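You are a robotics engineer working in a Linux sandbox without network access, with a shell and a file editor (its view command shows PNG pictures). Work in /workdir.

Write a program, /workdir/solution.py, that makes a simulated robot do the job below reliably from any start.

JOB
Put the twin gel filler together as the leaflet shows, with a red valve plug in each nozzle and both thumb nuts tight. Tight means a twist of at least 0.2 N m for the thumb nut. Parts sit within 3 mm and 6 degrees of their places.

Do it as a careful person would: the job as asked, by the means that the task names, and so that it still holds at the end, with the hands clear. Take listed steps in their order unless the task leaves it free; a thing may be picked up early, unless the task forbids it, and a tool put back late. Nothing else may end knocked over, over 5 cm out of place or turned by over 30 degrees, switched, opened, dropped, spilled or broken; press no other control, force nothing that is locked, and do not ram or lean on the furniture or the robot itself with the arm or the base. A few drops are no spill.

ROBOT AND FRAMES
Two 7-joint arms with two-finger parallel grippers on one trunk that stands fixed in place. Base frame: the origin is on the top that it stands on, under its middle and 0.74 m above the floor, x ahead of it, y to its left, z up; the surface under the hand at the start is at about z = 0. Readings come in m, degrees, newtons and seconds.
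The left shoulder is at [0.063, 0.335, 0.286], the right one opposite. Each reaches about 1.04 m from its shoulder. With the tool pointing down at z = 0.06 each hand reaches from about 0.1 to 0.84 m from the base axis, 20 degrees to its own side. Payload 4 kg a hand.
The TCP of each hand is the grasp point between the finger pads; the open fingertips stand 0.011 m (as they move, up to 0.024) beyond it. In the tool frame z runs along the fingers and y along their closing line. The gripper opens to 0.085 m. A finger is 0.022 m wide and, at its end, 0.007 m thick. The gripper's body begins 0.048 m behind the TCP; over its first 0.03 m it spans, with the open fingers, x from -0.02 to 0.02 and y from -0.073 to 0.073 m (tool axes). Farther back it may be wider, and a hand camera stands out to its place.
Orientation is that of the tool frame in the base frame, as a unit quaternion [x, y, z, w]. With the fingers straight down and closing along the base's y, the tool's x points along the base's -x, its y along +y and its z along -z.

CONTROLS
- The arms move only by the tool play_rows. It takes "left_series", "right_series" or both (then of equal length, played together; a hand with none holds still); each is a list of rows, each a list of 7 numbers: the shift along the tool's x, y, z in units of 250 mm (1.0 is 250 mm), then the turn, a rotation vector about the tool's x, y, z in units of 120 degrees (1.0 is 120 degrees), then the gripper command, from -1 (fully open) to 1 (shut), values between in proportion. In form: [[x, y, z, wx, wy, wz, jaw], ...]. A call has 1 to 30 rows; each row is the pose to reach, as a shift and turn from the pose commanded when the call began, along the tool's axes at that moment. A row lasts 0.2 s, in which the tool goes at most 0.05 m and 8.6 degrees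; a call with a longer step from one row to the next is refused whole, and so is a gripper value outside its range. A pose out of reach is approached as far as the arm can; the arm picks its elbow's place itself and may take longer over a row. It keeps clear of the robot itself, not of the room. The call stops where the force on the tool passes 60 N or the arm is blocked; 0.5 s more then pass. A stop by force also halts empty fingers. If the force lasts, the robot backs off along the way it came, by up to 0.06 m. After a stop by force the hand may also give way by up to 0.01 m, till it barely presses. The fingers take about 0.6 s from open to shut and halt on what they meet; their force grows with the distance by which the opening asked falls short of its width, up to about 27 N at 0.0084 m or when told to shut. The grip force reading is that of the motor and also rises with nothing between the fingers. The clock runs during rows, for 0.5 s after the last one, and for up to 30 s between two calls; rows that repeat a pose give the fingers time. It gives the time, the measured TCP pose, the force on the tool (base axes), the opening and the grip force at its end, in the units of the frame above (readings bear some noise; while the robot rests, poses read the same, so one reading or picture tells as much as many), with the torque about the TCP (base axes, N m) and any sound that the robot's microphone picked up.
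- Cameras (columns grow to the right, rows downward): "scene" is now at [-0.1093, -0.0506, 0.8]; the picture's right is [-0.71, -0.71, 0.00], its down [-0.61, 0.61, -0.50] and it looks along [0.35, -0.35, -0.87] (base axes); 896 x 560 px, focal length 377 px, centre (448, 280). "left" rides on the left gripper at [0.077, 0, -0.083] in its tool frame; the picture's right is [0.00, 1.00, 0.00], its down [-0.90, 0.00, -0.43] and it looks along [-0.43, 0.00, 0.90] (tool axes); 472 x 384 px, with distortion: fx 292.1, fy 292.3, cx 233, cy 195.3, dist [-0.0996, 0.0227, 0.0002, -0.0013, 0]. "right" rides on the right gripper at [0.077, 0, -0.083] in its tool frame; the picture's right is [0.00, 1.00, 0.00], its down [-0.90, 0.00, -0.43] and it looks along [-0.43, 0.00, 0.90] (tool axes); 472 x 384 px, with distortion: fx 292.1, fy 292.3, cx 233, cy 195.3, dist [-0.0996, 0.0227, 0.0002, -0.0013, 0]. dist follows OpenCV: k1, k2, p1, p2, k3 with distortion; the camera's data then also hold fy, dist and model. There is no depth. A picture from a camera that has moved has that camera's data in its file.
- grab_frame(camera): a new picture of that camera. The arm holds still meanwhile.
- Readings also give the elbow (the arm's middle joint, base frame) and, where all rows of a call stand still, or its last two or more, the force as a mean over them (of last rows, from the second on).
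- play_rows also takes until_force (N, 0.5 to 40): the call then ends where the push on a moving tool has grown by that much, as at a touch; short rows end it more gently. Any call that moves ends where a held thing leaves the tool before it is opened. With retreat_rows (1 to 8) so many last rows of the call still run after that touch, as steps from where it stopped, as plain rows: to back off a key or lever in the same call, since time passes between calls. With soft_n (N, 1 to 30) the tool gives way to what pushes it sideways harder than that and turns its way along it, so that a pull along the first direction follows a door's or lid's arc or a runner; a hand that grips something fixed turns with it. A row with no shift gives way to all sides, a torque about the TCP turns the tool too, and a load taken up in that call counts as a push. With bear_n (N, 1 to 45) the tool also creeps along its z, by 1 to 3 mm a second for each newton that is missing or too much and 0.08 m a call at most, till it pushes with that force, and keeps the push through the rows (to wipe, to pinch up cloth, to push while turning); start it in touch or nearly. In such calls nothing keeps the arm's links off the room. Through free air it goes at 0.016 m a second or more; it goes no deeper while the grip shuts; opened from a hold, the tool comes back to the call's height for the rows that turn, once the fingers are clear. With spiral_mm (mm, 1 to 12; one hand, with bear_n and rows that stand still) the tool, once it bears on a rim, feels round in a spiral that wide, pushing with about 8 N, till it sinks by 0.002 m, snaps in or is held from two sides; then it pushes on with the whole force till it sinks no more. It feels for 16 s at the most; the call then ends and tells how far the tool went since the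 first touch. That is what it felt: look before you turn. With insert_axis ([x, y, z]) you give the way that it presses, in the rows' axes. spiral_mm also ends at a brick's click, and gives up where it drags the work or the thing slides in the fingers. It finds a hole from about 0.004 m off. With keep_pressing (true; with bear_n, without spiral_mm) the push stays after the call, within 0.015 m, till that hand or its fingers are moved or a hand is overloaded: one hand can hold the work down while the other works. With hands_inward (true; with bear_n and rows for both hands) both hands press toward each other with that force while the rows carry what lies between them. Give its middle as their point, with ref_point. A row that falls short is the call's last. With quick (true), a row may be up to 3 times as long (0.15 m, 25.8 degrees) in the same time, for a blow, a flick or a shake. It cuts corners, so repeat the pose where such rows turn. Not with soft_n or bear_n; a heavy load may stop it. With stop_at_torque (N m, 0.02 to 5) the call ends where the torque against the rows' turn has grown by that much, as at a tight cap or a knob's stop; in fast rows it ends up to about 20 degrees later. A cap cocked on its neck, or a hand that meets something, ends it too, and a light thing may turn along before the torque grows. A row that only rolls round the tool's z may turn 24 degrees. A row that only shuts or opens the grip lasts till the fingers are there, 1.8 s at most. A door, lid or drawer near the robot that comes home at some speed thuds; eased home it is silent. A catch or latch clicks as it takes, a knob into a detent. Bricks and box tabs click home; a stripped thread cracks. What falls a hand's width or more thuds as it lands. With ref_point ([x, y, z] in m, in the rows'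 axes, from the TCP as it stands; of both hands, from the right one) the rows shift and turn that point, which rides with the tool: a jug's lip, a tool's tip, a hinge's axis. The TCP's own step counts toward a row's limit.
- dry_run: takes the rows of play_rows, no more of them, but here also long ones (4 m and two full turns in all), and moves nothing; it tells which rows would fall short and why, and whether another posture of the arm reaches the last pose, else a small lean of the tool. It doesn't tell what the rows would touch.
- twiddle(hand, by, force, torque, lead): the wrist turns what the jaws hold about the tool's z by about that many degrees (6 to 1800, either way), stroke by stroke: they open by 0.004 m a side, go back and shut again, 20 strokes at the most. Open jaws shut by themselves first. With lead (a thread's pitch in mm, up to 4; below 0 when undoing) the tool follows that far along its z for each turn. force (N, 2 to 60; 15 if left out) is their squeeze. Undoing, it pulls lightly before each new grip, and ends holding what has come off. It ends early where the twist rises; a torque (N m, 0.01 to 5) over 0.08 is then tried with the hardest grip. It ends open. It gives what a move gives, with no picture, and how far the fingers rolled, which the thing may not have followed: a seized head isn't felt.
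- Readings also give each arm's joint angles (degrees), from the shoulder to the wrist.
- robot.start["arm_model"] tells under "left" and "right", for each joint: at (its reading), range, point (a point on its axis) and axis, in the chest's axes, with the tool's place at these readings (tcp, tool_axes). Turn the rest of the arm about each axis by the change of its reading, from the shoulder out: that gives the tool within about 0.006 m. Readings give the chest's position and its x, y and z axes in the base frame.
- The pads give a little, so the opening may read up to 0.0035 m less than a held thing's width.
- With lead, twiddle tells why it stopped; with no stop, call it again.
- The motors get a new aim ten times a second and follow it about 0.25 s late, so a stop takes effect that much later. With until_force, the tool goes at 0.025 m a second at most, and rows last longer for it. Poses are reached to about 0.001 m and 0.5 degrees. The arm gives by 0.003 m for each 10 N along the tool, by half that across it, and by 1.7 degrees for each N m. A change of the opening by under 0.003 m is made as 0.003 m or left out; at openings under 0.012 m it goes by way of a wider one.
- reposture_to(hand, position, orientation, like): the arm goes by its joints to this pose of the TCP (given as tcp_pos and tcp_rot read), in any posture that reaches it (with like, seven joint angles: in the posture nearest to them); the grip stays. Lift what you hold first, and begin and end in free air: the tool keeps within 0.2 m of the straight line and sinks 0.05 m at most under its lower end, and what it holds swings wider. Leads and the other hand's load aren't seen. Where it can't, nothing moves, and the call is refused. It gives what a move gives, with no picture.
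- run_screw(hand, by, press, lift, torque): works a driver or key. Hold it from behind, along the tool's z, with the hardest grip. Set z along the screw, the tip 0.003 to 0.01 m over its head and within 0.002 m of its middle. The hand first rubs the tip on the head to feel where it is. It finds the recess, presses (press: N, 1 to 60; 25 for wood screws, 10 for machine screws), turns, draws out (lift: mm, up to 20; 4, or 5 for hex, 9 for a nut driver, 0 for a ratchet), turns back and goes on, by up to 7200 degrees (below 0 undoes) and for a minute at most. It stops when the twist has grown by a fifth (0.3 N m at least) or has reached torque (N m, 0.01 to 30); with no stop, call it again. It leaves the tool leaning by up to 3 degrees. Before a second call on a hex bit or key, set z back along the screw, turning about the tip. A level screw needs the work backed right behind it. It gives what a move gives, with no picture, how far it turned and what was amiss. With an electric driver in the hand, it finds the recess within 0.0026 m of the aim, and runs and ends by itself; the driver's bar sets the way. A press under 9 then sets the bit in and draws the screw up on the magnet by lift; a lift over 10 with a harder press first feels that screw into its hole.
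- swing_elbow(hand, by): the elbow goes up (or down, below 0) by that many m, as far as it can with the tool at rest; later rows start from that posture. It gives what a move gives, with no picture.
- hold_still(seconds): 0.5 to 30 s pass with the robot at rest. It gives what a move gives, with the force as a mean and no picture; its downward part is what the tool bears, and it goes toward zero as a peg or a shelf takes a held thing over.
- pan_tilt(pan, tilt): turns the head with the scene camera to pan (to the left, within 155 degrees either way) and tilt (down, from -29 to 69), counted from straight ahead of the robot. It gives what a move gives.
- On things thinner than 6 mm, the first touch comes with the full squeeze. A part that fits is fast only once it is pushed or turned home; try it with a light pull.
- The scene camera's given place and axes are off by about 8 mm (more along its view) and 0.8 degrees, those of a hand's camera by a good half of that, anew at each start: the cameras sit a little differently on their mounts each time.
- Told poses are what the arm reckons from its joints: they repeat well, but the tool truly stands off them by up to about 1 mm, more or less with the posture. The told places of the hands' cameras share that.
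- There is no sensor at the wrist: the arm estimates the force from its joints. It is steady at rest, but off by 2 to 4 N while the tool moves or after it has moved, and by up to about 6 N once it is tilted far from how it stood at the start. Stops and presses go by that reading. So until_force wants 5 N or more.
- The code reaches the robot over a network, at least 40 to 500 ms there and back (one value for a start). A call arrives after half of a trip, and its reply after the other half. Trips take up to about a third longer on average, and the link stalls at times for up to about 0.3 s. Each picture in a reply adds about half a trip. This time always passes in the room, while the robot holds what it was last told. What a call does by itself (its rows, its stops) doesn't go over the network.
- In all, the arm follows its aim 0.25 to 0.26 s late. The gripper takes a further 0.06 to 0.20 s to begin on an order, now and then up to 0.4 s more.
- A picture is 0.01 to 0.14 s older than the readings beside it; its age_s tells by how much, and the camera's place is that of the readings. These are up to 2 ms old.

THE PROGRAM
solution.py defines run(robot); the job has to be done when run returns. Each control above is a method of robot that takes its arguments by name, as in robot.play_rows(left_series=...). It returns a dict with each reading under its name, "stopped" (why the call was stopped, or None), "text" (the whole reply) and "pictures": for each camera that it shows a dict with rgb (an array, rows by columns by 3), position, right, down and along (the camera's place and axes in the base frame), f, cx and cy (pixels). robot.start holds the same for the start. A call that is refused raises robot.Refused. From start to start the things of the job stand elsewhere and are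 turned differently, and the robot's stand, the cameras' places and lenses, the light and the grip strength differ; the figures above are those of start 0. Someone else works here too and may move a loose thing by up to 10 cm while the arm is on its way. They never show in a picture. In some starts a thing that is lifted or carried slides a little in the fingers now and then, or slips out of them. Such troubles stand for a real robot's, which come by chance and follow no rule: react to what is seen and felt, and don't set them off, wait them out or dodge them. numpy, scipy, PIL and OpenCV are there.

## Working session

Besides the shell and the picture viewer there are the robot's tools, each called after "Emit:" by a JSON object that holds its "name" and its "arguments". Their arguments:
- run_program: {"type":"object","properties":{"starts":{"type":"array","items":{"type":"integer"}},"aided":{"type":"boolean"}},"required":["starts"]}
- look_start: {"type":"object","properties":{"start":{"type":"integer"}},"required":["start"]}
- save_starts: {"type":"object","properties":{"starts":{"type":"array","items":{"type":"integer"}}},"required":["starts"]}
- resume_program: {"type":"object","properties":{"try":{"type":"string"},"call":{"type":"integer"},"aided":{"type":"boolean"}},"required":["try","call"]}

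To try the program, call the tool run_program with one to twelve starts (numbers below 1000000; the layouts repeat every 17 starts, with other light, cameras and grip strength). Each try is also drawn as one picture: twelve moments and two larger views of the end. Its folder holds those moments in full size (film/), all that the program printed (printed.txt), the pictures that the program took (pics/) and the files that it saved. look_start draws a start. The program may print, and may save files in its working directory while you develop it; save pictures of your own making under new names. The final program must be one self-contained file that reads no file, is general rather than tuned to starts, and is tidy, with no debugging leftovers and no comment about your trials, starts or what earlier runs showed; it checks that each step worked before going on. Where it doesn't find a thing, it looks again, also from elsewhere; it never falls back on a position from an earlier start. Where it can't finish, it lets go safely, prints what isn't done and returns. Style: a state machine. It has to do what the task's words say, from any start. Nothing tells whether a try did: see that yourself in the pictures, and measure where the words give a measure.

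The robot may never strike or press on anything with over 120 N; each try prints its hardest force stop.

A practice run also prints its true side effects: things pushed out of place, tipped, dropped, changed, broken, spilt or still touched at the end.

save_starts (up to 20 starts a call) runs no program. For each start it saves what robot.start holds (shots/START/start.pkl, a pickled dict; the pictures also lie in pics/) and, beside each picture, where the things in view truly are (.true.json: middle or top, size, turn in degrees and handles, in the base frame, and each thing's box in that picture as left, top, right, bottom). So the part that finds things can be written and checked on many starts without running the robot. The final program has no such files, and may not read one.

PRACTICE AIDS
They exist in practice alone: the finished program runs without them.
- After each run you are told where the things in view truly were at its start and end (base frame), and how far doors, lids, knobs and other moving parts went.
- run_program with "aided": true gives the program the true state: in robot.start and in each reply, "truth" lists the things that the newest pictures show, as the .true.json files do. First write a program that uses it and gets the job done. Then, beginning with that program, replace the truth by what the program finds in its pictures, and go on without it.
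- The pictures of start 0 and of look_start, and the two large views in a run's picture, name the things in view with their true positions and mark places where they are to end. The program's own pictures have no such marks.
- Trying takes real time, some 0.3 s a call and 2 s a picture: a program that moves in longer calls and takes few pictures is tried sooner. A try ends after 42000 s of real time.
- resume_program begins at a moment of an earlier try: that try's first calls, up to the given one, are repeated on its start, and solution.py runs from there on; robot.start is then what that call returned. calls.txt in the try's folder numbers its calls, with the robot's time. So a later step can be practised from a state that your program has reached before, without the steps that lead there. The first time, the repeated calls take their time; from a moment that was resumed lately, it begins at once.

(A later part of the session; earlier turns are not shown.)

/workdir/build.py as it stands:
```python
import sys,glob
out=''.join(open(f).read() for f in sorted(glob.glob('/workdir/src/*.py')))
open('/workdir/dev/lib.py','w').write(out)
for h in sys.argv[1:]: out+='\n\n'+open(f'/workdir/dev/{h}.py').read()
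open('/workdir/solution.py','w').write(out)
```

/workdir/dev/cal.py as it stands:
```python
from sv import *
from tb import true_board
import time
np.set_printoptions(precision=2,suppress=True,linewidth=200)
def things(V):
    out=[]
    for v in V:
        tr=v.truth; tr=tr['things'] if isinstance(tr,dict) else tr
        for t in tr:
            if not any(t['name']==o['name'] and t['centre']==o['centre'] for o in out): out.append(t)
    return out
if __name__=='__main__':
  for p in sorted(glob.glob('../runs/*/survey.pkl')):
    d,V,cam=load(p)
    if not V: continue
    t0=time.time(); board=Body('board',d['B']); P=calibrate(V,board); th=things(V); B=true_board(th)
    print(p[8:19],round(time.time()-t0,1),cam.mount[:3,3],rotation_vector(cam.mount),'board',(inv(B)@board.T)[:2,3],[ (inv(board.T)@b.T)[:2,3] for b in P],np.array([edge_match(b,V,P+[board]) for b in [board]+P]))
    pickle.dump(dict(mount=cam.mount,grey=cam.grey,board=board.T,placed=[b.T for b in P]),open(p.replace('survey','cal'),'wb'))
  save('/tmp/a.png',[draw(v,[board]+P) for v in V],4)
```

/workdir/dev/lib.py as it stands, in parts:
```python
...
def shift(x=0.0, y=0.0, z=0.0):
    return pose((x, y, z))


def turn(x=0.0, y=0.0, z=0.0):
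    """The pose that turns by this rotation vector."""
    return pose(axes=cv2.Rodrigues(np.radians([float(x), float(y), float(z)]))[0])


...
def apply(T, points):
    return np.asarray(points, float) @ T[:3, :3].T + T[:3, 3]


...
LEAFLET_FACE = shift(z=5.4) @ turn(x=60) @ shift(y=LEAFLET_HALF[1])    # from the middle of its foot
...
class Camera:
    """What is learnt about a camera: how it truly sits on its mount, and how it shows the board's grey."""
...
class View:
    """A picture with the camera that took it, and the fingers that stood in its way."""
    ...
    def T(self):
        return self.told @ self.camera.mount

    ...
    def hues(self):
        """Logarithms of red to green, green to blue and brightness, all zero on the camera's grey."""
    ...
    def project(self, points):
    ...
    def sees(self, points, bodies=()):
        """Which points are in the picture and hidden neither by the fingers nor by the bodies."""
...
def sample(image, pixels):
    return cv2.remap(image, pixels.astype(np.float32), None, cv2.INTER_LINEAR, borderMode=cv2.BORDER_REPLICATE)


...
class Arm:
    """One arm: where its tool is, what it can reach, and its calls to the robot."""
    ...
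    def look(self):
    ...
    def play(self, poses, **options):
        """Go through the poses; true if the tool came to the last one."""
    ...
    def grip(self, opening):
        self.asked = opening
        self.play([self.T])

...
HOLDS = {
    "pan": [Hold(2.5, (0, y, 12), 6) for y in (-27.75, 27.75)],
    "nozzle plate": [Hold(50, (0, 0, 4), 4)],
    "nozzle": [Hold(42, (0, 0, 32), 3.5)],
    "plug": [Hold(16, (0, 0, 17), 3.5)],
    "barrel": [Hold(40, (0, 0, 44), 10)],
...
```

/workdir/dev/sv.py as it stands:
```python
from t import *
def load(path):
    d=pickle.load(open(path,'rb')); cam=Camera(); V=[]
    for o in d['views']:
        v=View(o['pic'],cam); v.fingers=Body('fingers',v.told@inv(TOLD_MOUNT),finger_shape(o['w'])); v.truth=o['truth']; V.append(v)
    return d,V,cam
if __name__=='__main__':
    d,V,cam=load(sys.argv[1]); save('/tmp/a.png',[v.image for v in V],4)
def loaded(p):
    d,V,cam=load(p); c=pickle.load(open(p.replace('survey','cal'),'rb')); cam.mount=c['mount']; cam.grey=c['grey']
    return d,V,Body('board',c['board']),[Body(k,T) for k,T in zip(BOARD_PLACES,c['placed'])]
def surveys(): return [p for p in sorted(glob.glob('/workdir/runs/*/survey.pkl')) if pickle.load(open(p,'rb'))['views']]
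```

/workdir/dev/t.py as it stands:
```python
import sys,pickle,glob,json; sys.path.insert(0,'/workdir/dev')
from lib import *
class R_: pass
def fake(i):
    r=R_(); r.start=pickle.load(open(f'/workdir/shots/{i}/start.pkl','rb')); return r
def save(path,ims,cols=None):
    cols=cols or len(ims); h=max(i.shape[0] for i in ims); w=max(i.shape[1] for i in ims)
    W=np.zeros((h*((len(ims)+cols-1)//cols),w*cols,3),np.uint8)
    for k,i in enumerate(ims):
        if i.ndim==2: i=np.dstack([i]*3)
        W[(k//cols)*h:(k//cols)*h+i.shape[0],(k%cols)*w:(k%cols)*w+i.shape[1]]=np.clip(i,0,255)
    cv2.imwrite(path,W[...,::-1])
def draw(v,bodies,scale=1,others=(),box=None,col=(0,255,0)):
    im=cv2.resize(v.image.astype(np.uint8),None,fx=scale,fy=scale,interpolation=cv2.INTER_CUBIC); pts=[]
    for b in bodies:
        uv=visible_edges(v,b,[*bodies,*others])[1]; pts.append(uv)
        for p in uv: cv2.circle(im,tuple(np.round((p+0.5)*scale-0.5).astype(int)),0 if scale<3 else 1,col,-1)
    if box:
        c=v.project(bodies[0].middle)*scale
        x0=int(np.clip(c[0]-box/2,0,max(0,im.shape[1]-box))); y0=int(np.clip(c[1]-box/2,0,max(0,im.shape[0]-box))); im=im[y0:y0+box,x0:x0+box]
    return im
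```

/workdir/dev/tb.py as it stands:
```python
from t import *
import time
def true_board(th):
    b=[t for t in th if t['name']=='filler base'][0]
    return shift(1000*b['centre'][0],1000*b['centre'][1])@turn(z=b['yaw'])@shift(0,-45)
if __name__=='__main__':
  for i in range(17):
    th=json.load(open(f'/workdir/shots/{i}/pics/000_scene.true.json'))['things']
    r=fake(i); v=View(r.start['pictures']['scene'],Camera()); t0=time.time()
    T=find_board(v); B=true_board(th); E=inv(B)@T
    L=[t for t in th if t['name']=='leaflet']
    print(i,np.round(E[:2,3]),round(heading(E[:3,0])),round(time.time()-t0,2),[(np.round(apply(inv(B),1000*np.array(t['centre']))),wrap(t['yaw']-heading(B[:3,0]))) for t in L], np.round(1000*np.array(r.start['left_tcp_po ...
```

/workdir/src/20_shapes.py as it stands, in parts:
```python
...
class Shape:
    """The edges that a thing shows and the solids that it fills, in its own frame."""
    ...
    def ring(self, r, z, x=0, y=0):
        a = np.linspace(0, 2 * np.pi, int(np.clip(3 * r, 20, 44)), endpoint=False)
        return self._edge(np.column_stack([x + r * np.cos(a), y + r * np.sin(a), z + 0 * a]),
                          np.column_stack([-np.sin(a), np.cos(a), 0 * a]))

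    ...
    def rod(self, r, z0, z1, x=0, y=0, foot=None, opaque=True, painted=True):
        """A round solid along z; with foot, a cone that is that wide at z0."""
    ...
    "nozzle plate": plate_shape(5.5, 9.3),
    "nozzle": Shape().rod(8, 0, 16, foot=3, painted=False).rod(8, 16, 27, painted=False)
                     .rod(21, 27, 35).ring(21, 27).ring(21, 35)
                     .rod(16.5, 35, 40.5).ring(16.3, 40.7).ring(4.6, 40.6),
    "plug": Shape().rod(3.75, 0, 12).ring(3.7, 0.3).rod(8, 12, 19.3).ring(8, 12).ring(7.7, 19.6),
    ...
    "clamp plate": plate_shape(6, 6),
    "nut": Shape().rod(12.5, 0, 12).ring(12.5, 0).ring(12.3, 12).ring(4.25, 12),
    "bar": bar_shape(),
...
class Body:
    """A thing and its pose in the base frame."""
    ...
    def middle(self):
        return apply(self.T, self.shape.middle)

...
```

View /workdir/runs/013_start16/film.png

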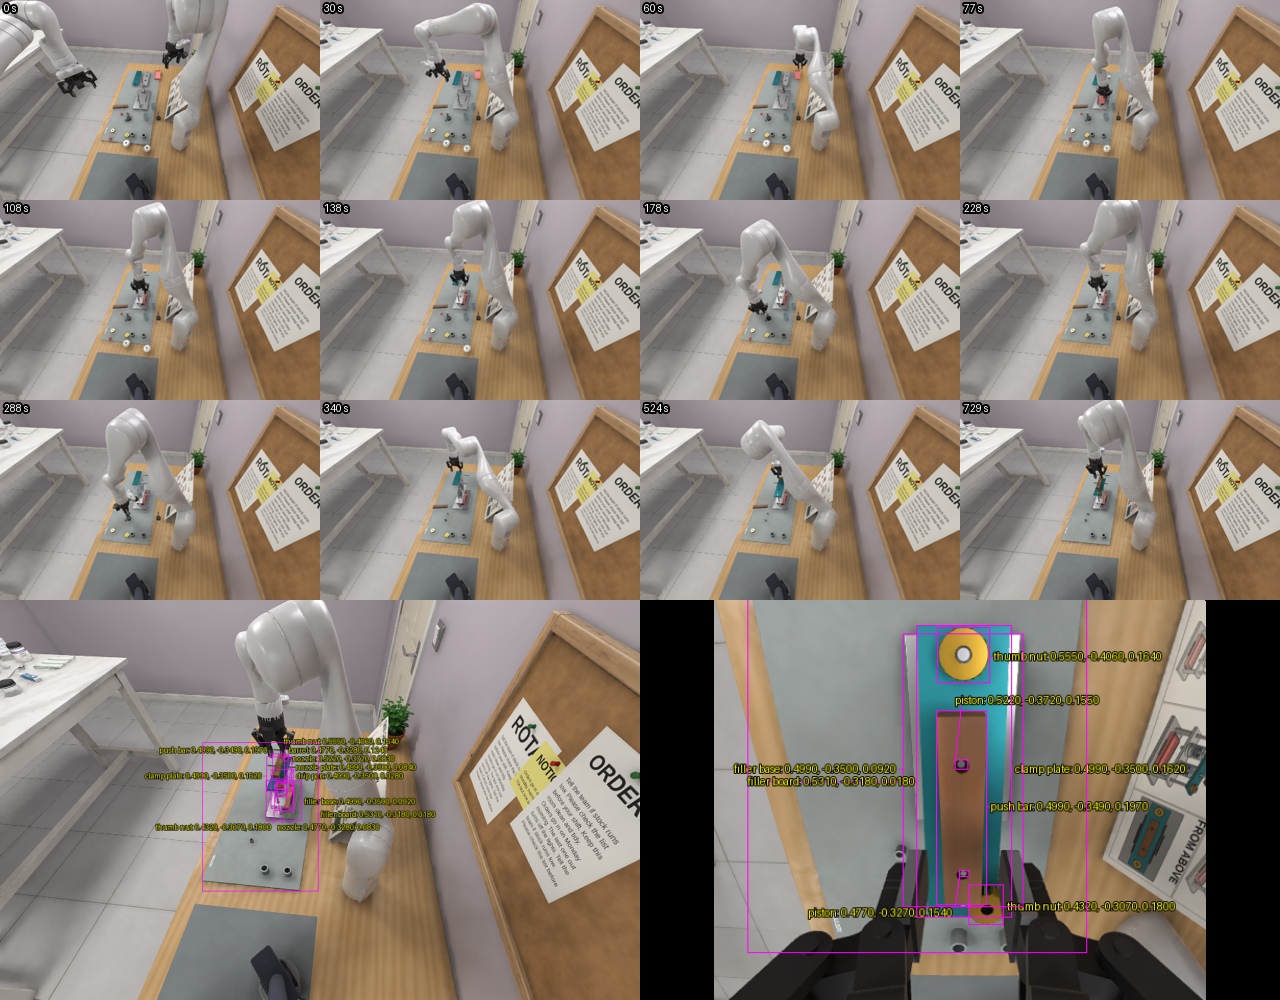

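```bash
cd /workdir && ls runs/002_start10 runs/003_start10 runs/004_start15 runs/005_start15| head -80; grep twiddle runs/013_start16/calls.txt; grep -n twiddle runs/013_start16/printed.txt | head -1 | cut -c1-1200
```

```text
runs/002_start10:
all.pkl
all.png
calls.txt
film
film.png
leaf0.pkl
leaf0.png
leaf1.pkl
leaf1.png
leaf2.pkl
leaf2.png
leaf3.pkl
leaf3.png
leaf4.pkl
leaf4.png
leaf5.pkl
leaf5.png
pics
printed.txt
solution.py

runs/003_start10:
all.pkl
all.png
calls.txt
film
film.png
leaf0.pkl
leaf0.png
leaf1.pkl
leaf1.png
leaf10.pkl
leaf10.png
leaf11.pkl
leaf11.png
leaf2.pkl
leaf2.png
leaf3.pkl
leaf3.png
leaf4.pkl
leaf4.png
leaf5.pkl
leaf5.png
leaf6.pkl
leaf6.png
leaf7.pkl
leaf7.png
leaf8.pkl
leaf8.png
leaf9.pkl
leaf9.png
pics
printed.txt
solution.py

runs/004_start15:
bar0.pkl
bar0.png
bar1.pkl
bar1.png
barrel0.pkl
barrel0.png
barrel1.pkl
barrel1.png
barrel2.pkl
barrel2.png
base0.pkl
base0.png
base1.pkl
base1.png
base2.pkl
base2.png
base3.pkl
base3.png
base4.pkl
base4.png
base5.pkl
base5.png
base6.pkl
230 450.9 s twiddle
232 523.6 s twiddle
234 603.2 s twiddle
236 616.2 s twiddle
256 696.9 s twiddle
101:  twiddle [-0.3  0.7  4.8] [  24.2   41.    58.9   87.1  -36.6   72.3 -175.4] 450.9 None time: 450.9 left_tcp_pos: [0.2637, 0.3336, 0.3801] left_tcp_rot: [-0.367, 0.93, 0.001, 0.001] left_contact_force: [-2.1, -1.7, -0.8] left_mean force: [-2.21, -1.69, -0.74] left_torque: [0.01, -0.35, 0.22] left_gripper_width: 0.0851 left_grasp_force: 0.1 left_joint angles: [23.5, -16.7, 16.1, 106.1, 4.8, 89.9, 129.0] left_elbow: [-0.047, 0.383, 0.689] right_tcp_pos: [0.5555, -0.407, 0.1923] right_tcp_rot: [0.302, 0.953, 0.004, 0.003] right_contact_force: [0.3, 0.5, 0.4] right_mean force: [0.22, 0.47, 0.77] right_torque: [0.21, -0.15, 0.12] right_gripper_width: 0.0389 right_grasp_force: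 0.1 right_joint angles: [24.2, 41.0, 58.9, 87.1, -36.6, 72.3, -175.4] right_elbow: [0.319, -0.223, 0.6001] c
```

```bash
cd /workdir/dev && python3 - <<'E'
from t import *
ims=[cv2.imread(f'../runs/003_start10/leaf{k}.png')[...,::-1] for k in range(12)]
save('/tmp/a.png',[cv2.resize(i,None,fx=.5,fy=.5) for i in ims],6)
E
```

```text
(no output)
```

View /tmp/a.png

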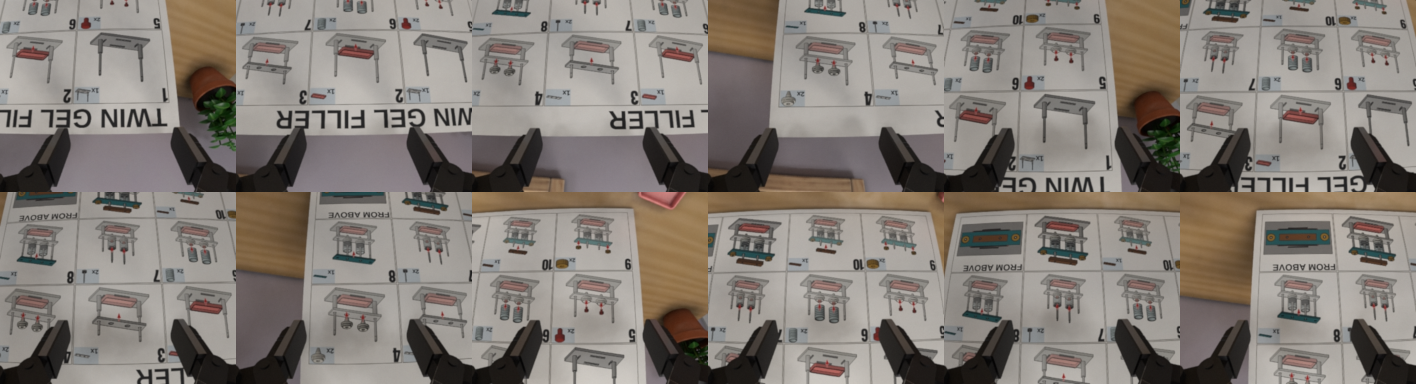

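```bash
cd /workdir/dev && python3 - <<'E'
from t import *
L=shift(699,220)@turn(z=-122)@shift(0,-96)@LEAFLET_FACE
def rect(k,xr,yr,res=0.11):
    v=View(pickle.load(open(f'../runs/003_start10/leaf{k}.pkl','rb'))['pic'],Camera())
    xs=np.arange(*xr,res); ys=np.arange(yr[1],yr[0],-res)
    X=apply(L,np.dstack([*np.meshgrid(xs,ys),np.zeros((len(ys),len(xs)))]))
    raw=pickle.load(open(f'../runs/003_start10/leaf{k}.pkl','rb'))['pic']['rgb']
    return np.clip(cv2.remap(raw,v.project(X).astype(np.float32),None,cv2.INTER_CUBIC)*1.4,0,255)
save('/tmp/a.png',[rect(10,(5,105),(-145,-60)),rect(9,(5,105),(-145,-60)),rect(9,(-95,5),(-145,-60)),rect(6,(105,205),(-65,20))],2)
E
```

```text
(no output)
```

View /tmp/a.png

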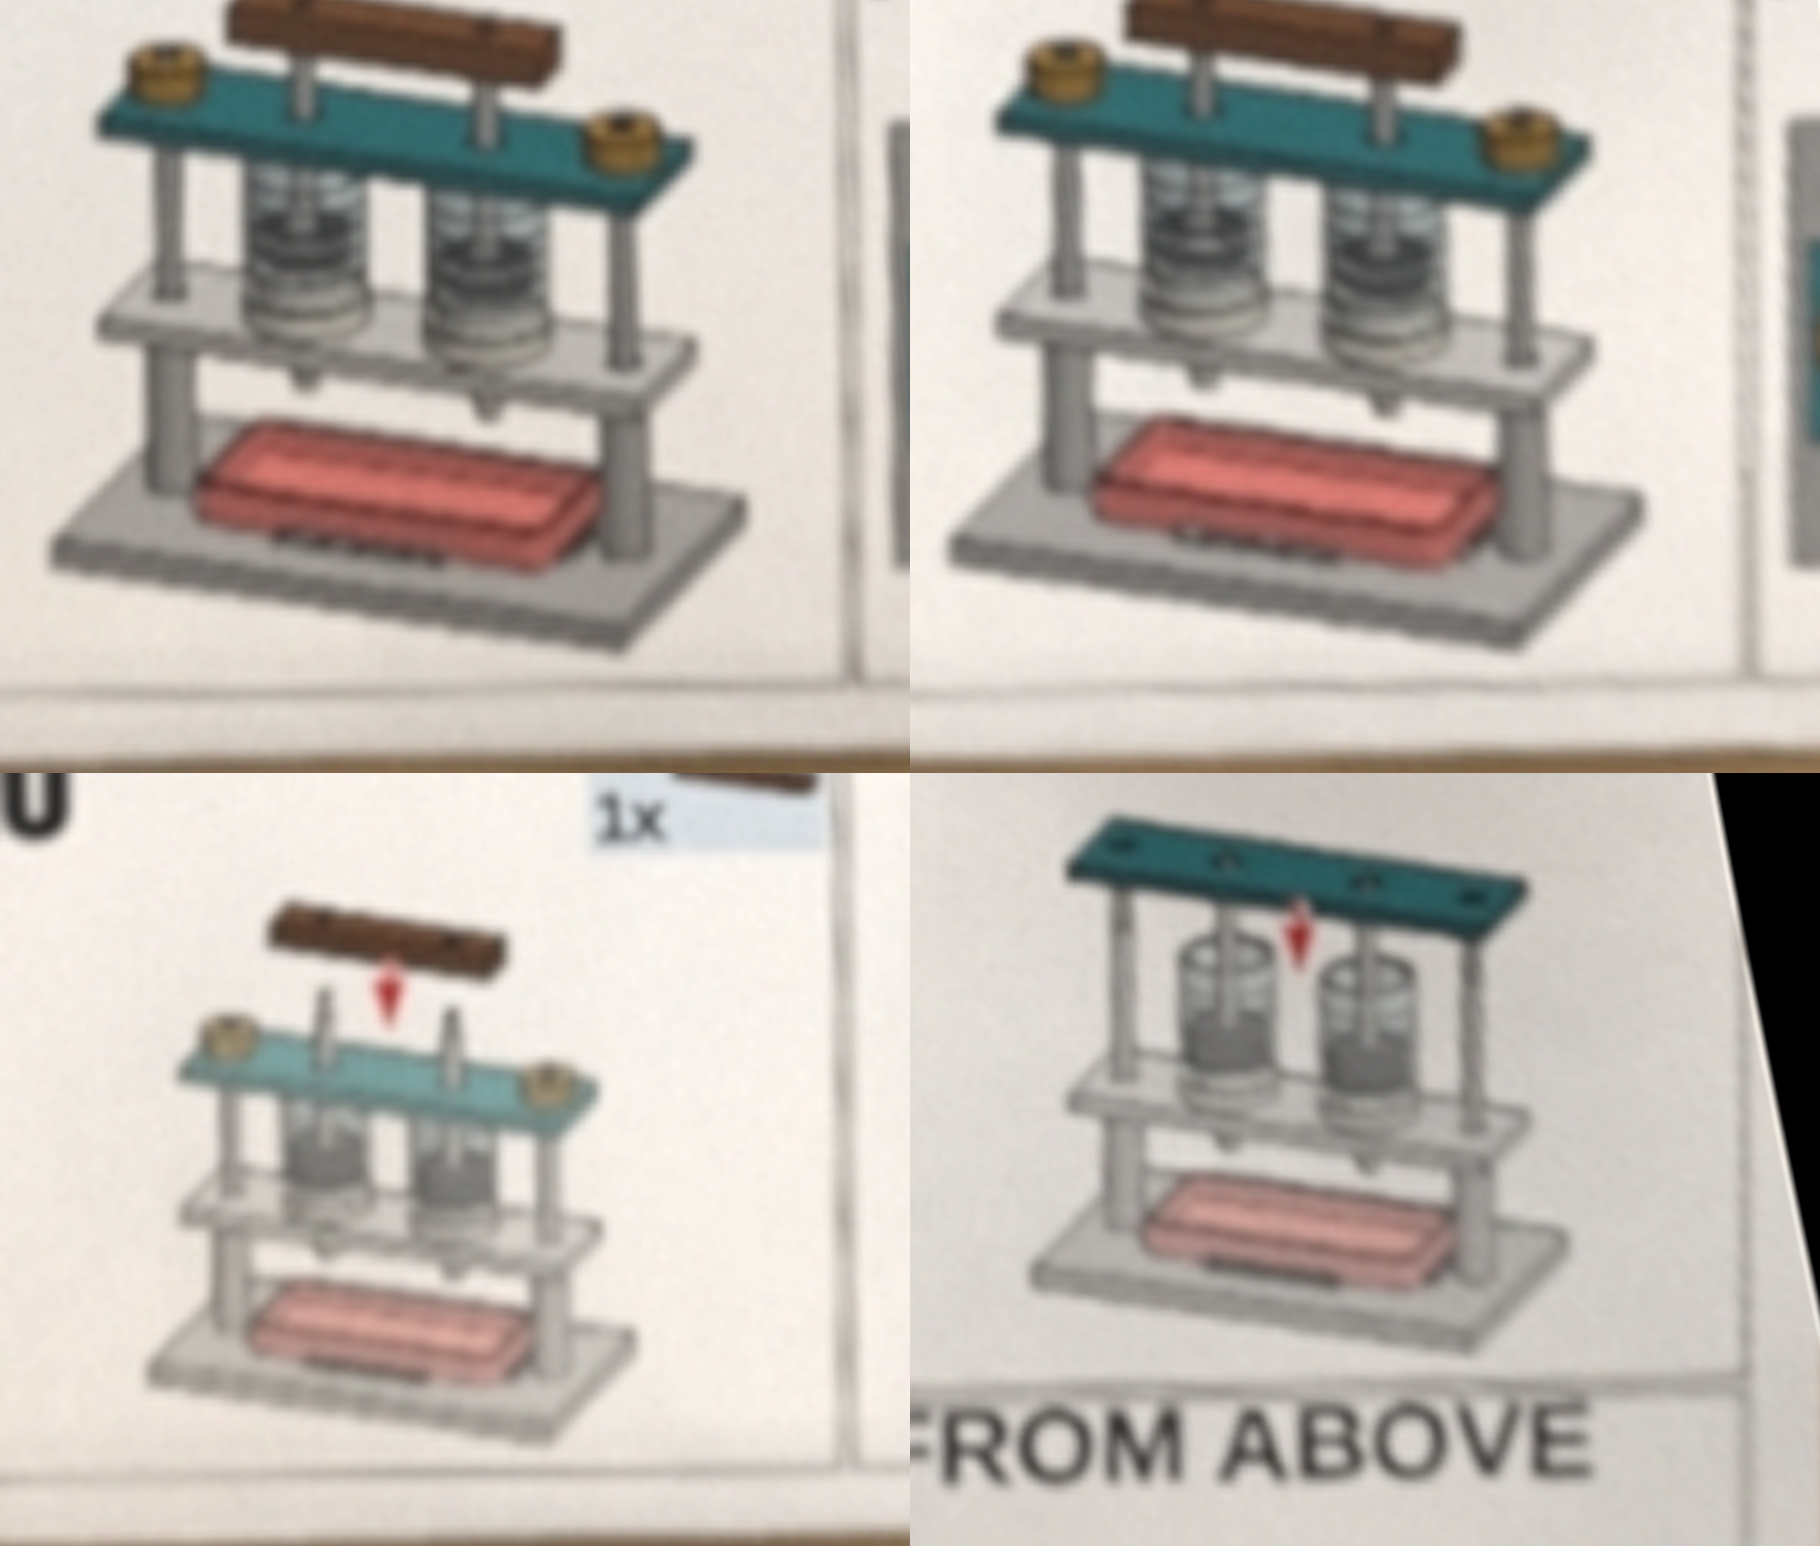

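```bash
cd /workdir && sed -n 222,231p runs/013_start16/calls.txt
cat > dev/h_nut.py <<'E'
import pickle
np.set_printoptions(precision=2, suppress=True, linewidth=200)
class Spy:
    def __init__(s, robot):
        s.robot = robot; s.start = {**pickle.load(open('/workdir/shots/16/start.pkl', 'rb')), **{k: v for k, v in robot.start.items()}}
    def __getattr__(s, k): return getattr(s.robot, k)
    def grab_frame(s, camera):
        o = s.robot.grab_frame(camera=camera); s.truth = o.get('truth'); s.pic = o['pictures'][camera]; return o
def run(robot):
    spy = Spy(robot); arm = Arm(spy, 'right'); arm.asked = 0
    def show(tag):
        arm.look(); t = [t for t in spy.truth if t['name'] == 'thumb nut' and t['centre'][2] > 0.1]; c = [t for t in spy.truth if t['name'] == 'clamp plate']; b = [t for t in spy.truth if t['name'] == 'filler base']
        print(tag, arm.T[:3, 3], arm.joints[6], 'F', arm.force, 'M', arm.torque[2], round(arm.opening, 1), arm.reply['stopped'], arm.reply['time'], [(x['centre'], x['yaw'], x['tilt']) for x in t + c + b])
    show('start'); T0 = arm.T.copy()
    def roll(by, dz=0, **kw):
        n = int(abs(by) / 23) + 1
        return arm.play([arm.T @ shift(z=dz * k / n) @ turn(z=by * k / n) for k in range(1, n + 1)], **kw)
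    for k in range(9):
        arm.grip(36); roll(-150 - arm.joints[6] if k else -150 - arm.joints[6]); arm.grip(0); show('back')
        roll(150, 0.4); roll(150, 0.4); show('turned')
E
python3 build.py h_nut
```

```text
222 377.4 s play_rows
223 382.8 s play_rows
224 383.3 s grab_frame
225 384.6 s play_rows
226 385.1 s grab_frame
227 386.4 s play_rows
228 388.2 s play_rows
229 388.6 s grab_frame
230 450.9 s twiddle
231 451.3 s grab_frame
```

```bash
cd /workdir && sed -i 's/roll(-150 - arm.joints\[6\] if k else -150 - arm.joints\[6\])/roll(arm.joints[6] - 150)/; s/for k in range(9)/for k in range(7)/' dev/h_nut.py && python3 build.py h_nut
```

```text
(no output)
```

Emit:
{"name": "resume_program", "arguments": {"try": "013_start16", "call": 228, "aided": true}}

```text
start 16: the program ran to its end; ended at 505 s after 57 calls; force stops 0; side effects: filler nut1 is still touched; picture: runs/014_start16/film.png
truly, at the start (base frame, m): drip pan middle [0.657, -0.634, 0.016], turned -42.0 degrees; nozzle plate middle [0.679, -0.516, 0.022], turned 135.0 degrees; nozzle middle [0.255, -0.068, 0.021], turned 113.0 degrees; valve plug middle [0.475, -0.15, 0.018], turned 149.0 degrees; barrel middle [0.369, -0.367, 0.036], turned -23.0 degrees; piston middle [0.281, -0.343, 0.047], turned 59.0 degrees; nozzle middle [0.149, -0.149, 0.021], turned -83.0 degrees; valve plug middle [0.353, -0.003, 0.018], turned -109.0 degrees; barrel middle [0.33, -0.271, 0.036], turned 20.0 degrees; piston middle [0.411, -0.173, 0.055], turned 82.0 degrees; clamp plate middle [0.738, -0.457, 0.022], turned 135.0 degrees; push bar middle [0.545, -0.176, 0.015], turned 55.0 degrees; thumb nut middle [0.396, -0.041, 0.014], turned 11.0 degrees; thumb nut middle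 [0.306, -0.1, 0.014], turned -1.0 degrees; leaflet middle [0.304, -0.589, 0.133], turned 130.0 degrees; filler base middle [0.499, -0.35, 0.092], turned 135.0 degrees
truly, at the end (base frame, m): drip pan middle [0.5, -0.35, 0.028], turned -45.0 degrees; nozzle plate middle [0.5, -0.35, 0.084], turned 135.0 degrees; valve plug middle [0.524, -0.373, 0.105], turned 135.0 degrees; barrel middle [0.523, -0.374, 0.124], turned 60.0 degrees; valve plug middle [0.478, -0.328, 0.101], turned 135.0 degrees; barrel middle [0.478, -0.328, 0.124], turned 15.0 degrees; piston middle [0.523, -0.373, 0.155], turned 135.0 degrees; clamp plate middle [0.5, -0.35, 0.156], turned 135.0 degrees; push bar middle [0.546, -0.176, 0.015], turned 55.0 degrees; thumb nut middle [0.396, -0.041, 0.014], turned 11.0 degrees; thumb nut middle [0.556, -0.407, 0.166], turned -42.0 degrees; filler base middle [0.499, -0.35, 0.092], turned 135.0 degrees; filler board middle [0.531, -0.318, 0.018], turned 135.0 degrees; leaflet middle [0.304, -0.589, 0.133], turned 130.0 degrees
104.0, 0), ([0.499, -0.35, 0.156], 135.0, 0), ([0.499, -0.35, 0.092], 135.0, 0)]
turned [ 557.19 -406.55  194.18] -108.2 F [-6.2  3.6  1.8] M 0.24 26.0 None 402.8 [([0.555, -0.406, 0.172], -45.0, 0), ([0.499, -0.35, 0.156], 135.0, 0), ([0.499, -0.35, 0.092], 135.0, 0)]
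back [ 556.72 -408.47  194.37] 61.9 F [-0.1  1.3  3. ] M 0.06 25.5 None 412.1 [([0.555, -0.406, 0.172], -45.0, 0), ([0.499, -0.35, 0.156], 135.0, 0), ([0.499, -0.35, 0.092], 135.0, 0)]
turned [ 557.68 -407.7   193.19] -149.2 F [0.2 1.3 1.5] M -0.04 25.5 None 419.5 [([0.555, -0.406, 0.171], 17.0, 0), ([0.499, -0.35, 0.156], 135.0, 0), ([0.499, -0.35, 0.092], 135.0, 0)]
back [ 556.92 -408.52  193.56] 65.4 F [-1.   0.3  2.1] M 0.23 25.5 None 430.2 [([0.555, -0.406, 0.171], 17.0, 0), ([0.499, -0.35, 0.156], 135.0, 0), ([0.499, -0.35, 0.092], 135.0, 0)]
turned [ 557.11 -407.46  192.34] -146.4 F [0.8 2.2 1.6] M 0.1 25.2 None 436.9 [([0.555, -0.406, 0.17], 81.0, 0), ([0.499, -0.35, 0.156], 135.0, 0), ([0.499, -0.35, 0.092], 135.0, 0)]
back [ 556.49 -408.28  192.9 ] 57.4 F [-1.8  0.6  1.1] M 0.12 25.2 None 446.1 [([0.555, -0.406, 0.17], 81.0, 0), ([0.499, -0.35, 0.156], 135.0, 0), ([0.499, -0.35, 0.092], 135.0, 0)]
turned [ 557.08 -407.48  192.15] -149.4 F [-1.8  2.1  1. ] M -0.03 25.2 None 452.8 [([0.556, -0.407, 0.169], 140.0, 0), ([0.499, -0.35, 0.156], 135.0, 0), ([0.499, -0.35, 0.092], 135.0, 0)]
back [ 556.74 -408.02  191.56] 62.9 F [-2.  -0.4  1.3] M 0.02 25.2 None 462.1 [([0.556, -0.407, 0.169], 140.0, 0), ([0.499, -0.35, 0.156], 135.0, 0), ([0.499, -0.35, 0.092], 135.0, 0)]
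turned [ 557.05 -407.54  190.75] -149.2 F [-4.2  3.2  2.8] M 0.18 25.2 None 468.8 [([0.556, -0.407, 0.168], -161.0, 0), ([0.499, -0.35, 0.156], 135.0, 0), ([0.499, -0.35, 0.092], 135.0, 0)]
back [ 556.66 -407.38  191.87] 54.7 F [-2.9  1.9  3.4] M 0.21 25.2 None 480.2 [([0.556, -0.407, 0.168], -161.0, 0), ([0.499, -0.35, 0.156], 135.0, 0), ([0.499, -0.35, 0.092], 135.0, 0)]
turned [ 556.61 -407.26  190.65] -150.3 F [-5.9  0.9  3.6] M 0.19 25.2 None 486.8 [([0.556, -0.407, 0.167], -102.0, 0), ([0.499, -0.35, 0.156], 135.0, 0), ([0.499, -0.35, 0.092], 135.0, 0)]
back [ 556.85 -408.46  190.09] 64.3 F [-0.5 -0.8  2.2] M 0.23 25.2 None 497.2 [([0.556, -0.407, 0.167], -102.0, 0), ([0.5, -0.35, 0.156], 135.0, 0), ([0.499, -0.35, 0.092], 135.0, 0)]
turned [ 557.43 -407.58  189.17] -149.6 F [1.6 2.4 2.7] M 0.09 25.2 None 504.1 [([0.556, -0.407, 0.166], -42.0, 0), ([0.5, -0.35, 0.156], 135.0, 0), ([0.499, -0.35, 0.092], 135.0, 0)]
```

```bash
cd /workdir
python3 - <<'E'
s=open('src/20_shapes.py').read()
s=s.replace('''.rod(8, 16, 27, painted=False)
                     .rod(21, 27, 35).ring(21, 27).ring(21, 35)
                     .rod(16.5, 35, 40.5)''','''.rod(8, 16, 26, painted=False)
                     .rod(21, 26, 34).ring(21, 26).ring(21, 34)
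                     .rod(16.5, 34, 40.5)''').replace('Shape().rod(12.5, 0, 12).ring(12.5, 0).ring(12.3, 12)','Shape().rod(12.7, 0, 12).ring(12.7, 0).ring(12.4, 12)')
open('src/20_shapes.py','w').write(s)
E
python3 build.py; cd dev; cat >> cal.py <<'E'
NAMES = {'drip pan': 'pan', 'valve plug': 'plug', 'push bar': 'bar', 'thumb nut': 'nut'}
def truth_bodies(V):
    out=[]
    for t in things(V):
        kind=NAMES.get(t['name'],t['name']); c=1000*np.array(t['centre'])
        if kind in HOLDS:
            b=Body(kind,shift(*c[:2],1000*t['foot_top_z'][0])@turn(z=t['yaw'])); b.t=t; b.c=c; out.append(b)
    return out
E
cat > hue2.py <<'E'
from cal import *
import collections
S=collections.defaultdict(list); ims=[]
for p in surveys():
    d,V,board,P=loaded(p); T=truth_bodies(V)
    for b in T:
        if b.t['tilt']: continue
        for v in V:
            if not v.sees(b.middle[None]+[[0,0,0],[15,0,0],[-15,0,0],[0,15,0],[0,-15,0]],[P[0]]).all(): continue
            m=np.zeros(v.image.shape[:2],np.uint8)
            for pts in b.shape.painted: cv2.fillConvexPoly(m,cv2.convexHull(np.round(v.project(apply(b.T,pts))).astype(np.int32)),1)
            m=cv2.erode(m,np.ones((5,5)))>0
            if m.sum()>5: S[b.kind+(' off' if b.kind=='barrel' and b.T[2,3]<4 else '')].append(np.median(v.hues[m],0))
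    for v in V:
        for name,pts in (('wood',[(x,-178,0) for x in range(-300,300,10)]+[(-420,y,0) for y in range(-100,100,10)]),('mat',[(x,y,0) for x in (440,460) for y in range(-100,100,10)]),('board',[(x,y,8) for x in range(-100,200,20) for y in (-130,-100,130)])):
            X=apply(board.T,pts); X=X[v.sees(X,P)]
            if len(X)>5: S[name].append(np.median(sample(v.hues,v.project(X)[None])[0],0))
    if p[-15:-11] in ('rt22','rt30','rt27'): ims+=[np.dstack([128+400*V[k].hues[...,0],128+250*V[k].hues[...,1],128+100*V[k].hues[...,2]]) for k in (3,4,6,7)]
for k,a in S.items():
    a=np.array(a); print(k,len(a),*[np.percentile(a[:,j],(0,5,50,95,100)) for j in range(3)])
save('/tmp/a.png',ims,4)
E
python3 hue2.py
```

```text
pan 8 [0.49 0.49 0.51 0.53 0.53] [0.02 0.02 0.02 0.03 0.03] [-0.01 -0.    0.06  0.13  0.15]
nozzle plate 30 [-0.01  0.    0.05  0.06  0.09] [-0.07 -0.03 -0.01  0.01  0.06] [-0.17 -0.11  0.31  0.56  0.58]
nozzle 44 [0.   0.03 0.05 0.06 0.07] [-0.    0.    0.01  0.02  0.06] [0.08 0.17 0.33 0.46 0.46]
plug 40 [0.82 0.87 0.98 1.05 1.06] [0.07 0.09 0.12 0.18 0.2 ] [-0.84 -0.59 -0.44 -0.25 -0.22]
barrel off 7 [-0.03 -0.03  0.07  0.09  0.09] [-0.02 -0.01  0.1   0.14  0.15] [-0.38 -0.38 -0.34 -0.25 -0.25]
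piston 28 [0.03 0.04 0.06 0.1  0.1 ] [-0.03 -0.03 -0.02  0.04  0.04] [-1.21 -1.12 -0.93 -0.77 -0.71]
clamp plate 29 [-1.02 -1.   -0.97 -0.94 -0.93] [-0.09 -0.09 -0.08 -0.06 -0.05] [-0.96 -0.95 -0.37 -0.08  0.02]
bar 14 [0.31 0.33 0.36 0.39 0.39] [0.19 0.21 0.26 0.32 0.32] [-0.76 -0.69 -0.46 -0.3  -0.25]
nut 32 [0.01 0.09 0.28 0.34 0.39] [0.22 0.52 0.93 0.99 1.05] [-0.92 -0.78 -0.48  0.23  0.35]
wood 48 [0.22 0.22 0.23 0.25 0.25] [0.28 0.29 0.32 0.34 0.36] [-0.19 -0.08  0.    0.1   0.12]
board 43 [-0.01 -0.01  0.    0.01  0.03] [-0.01 -0.    0.    0.01  0.01] [-0.15 -0.05  0.04  0.14  0.16]
mat 24 [-0.01 -0.    0.    0.01  0.01] [-0.03 -0.03 -0.02 -0.02 -0.02] [-0.46 -0.35 -0.25 -0.15 -0.1 ]
barrel 29 [-0.1  -0.1  -0.07  0.06  0.12] [-0.05 -0.05 -0.03  0.1   0.13] [-0.47 -0.4  -0.26 -0.17 -0.15]
```

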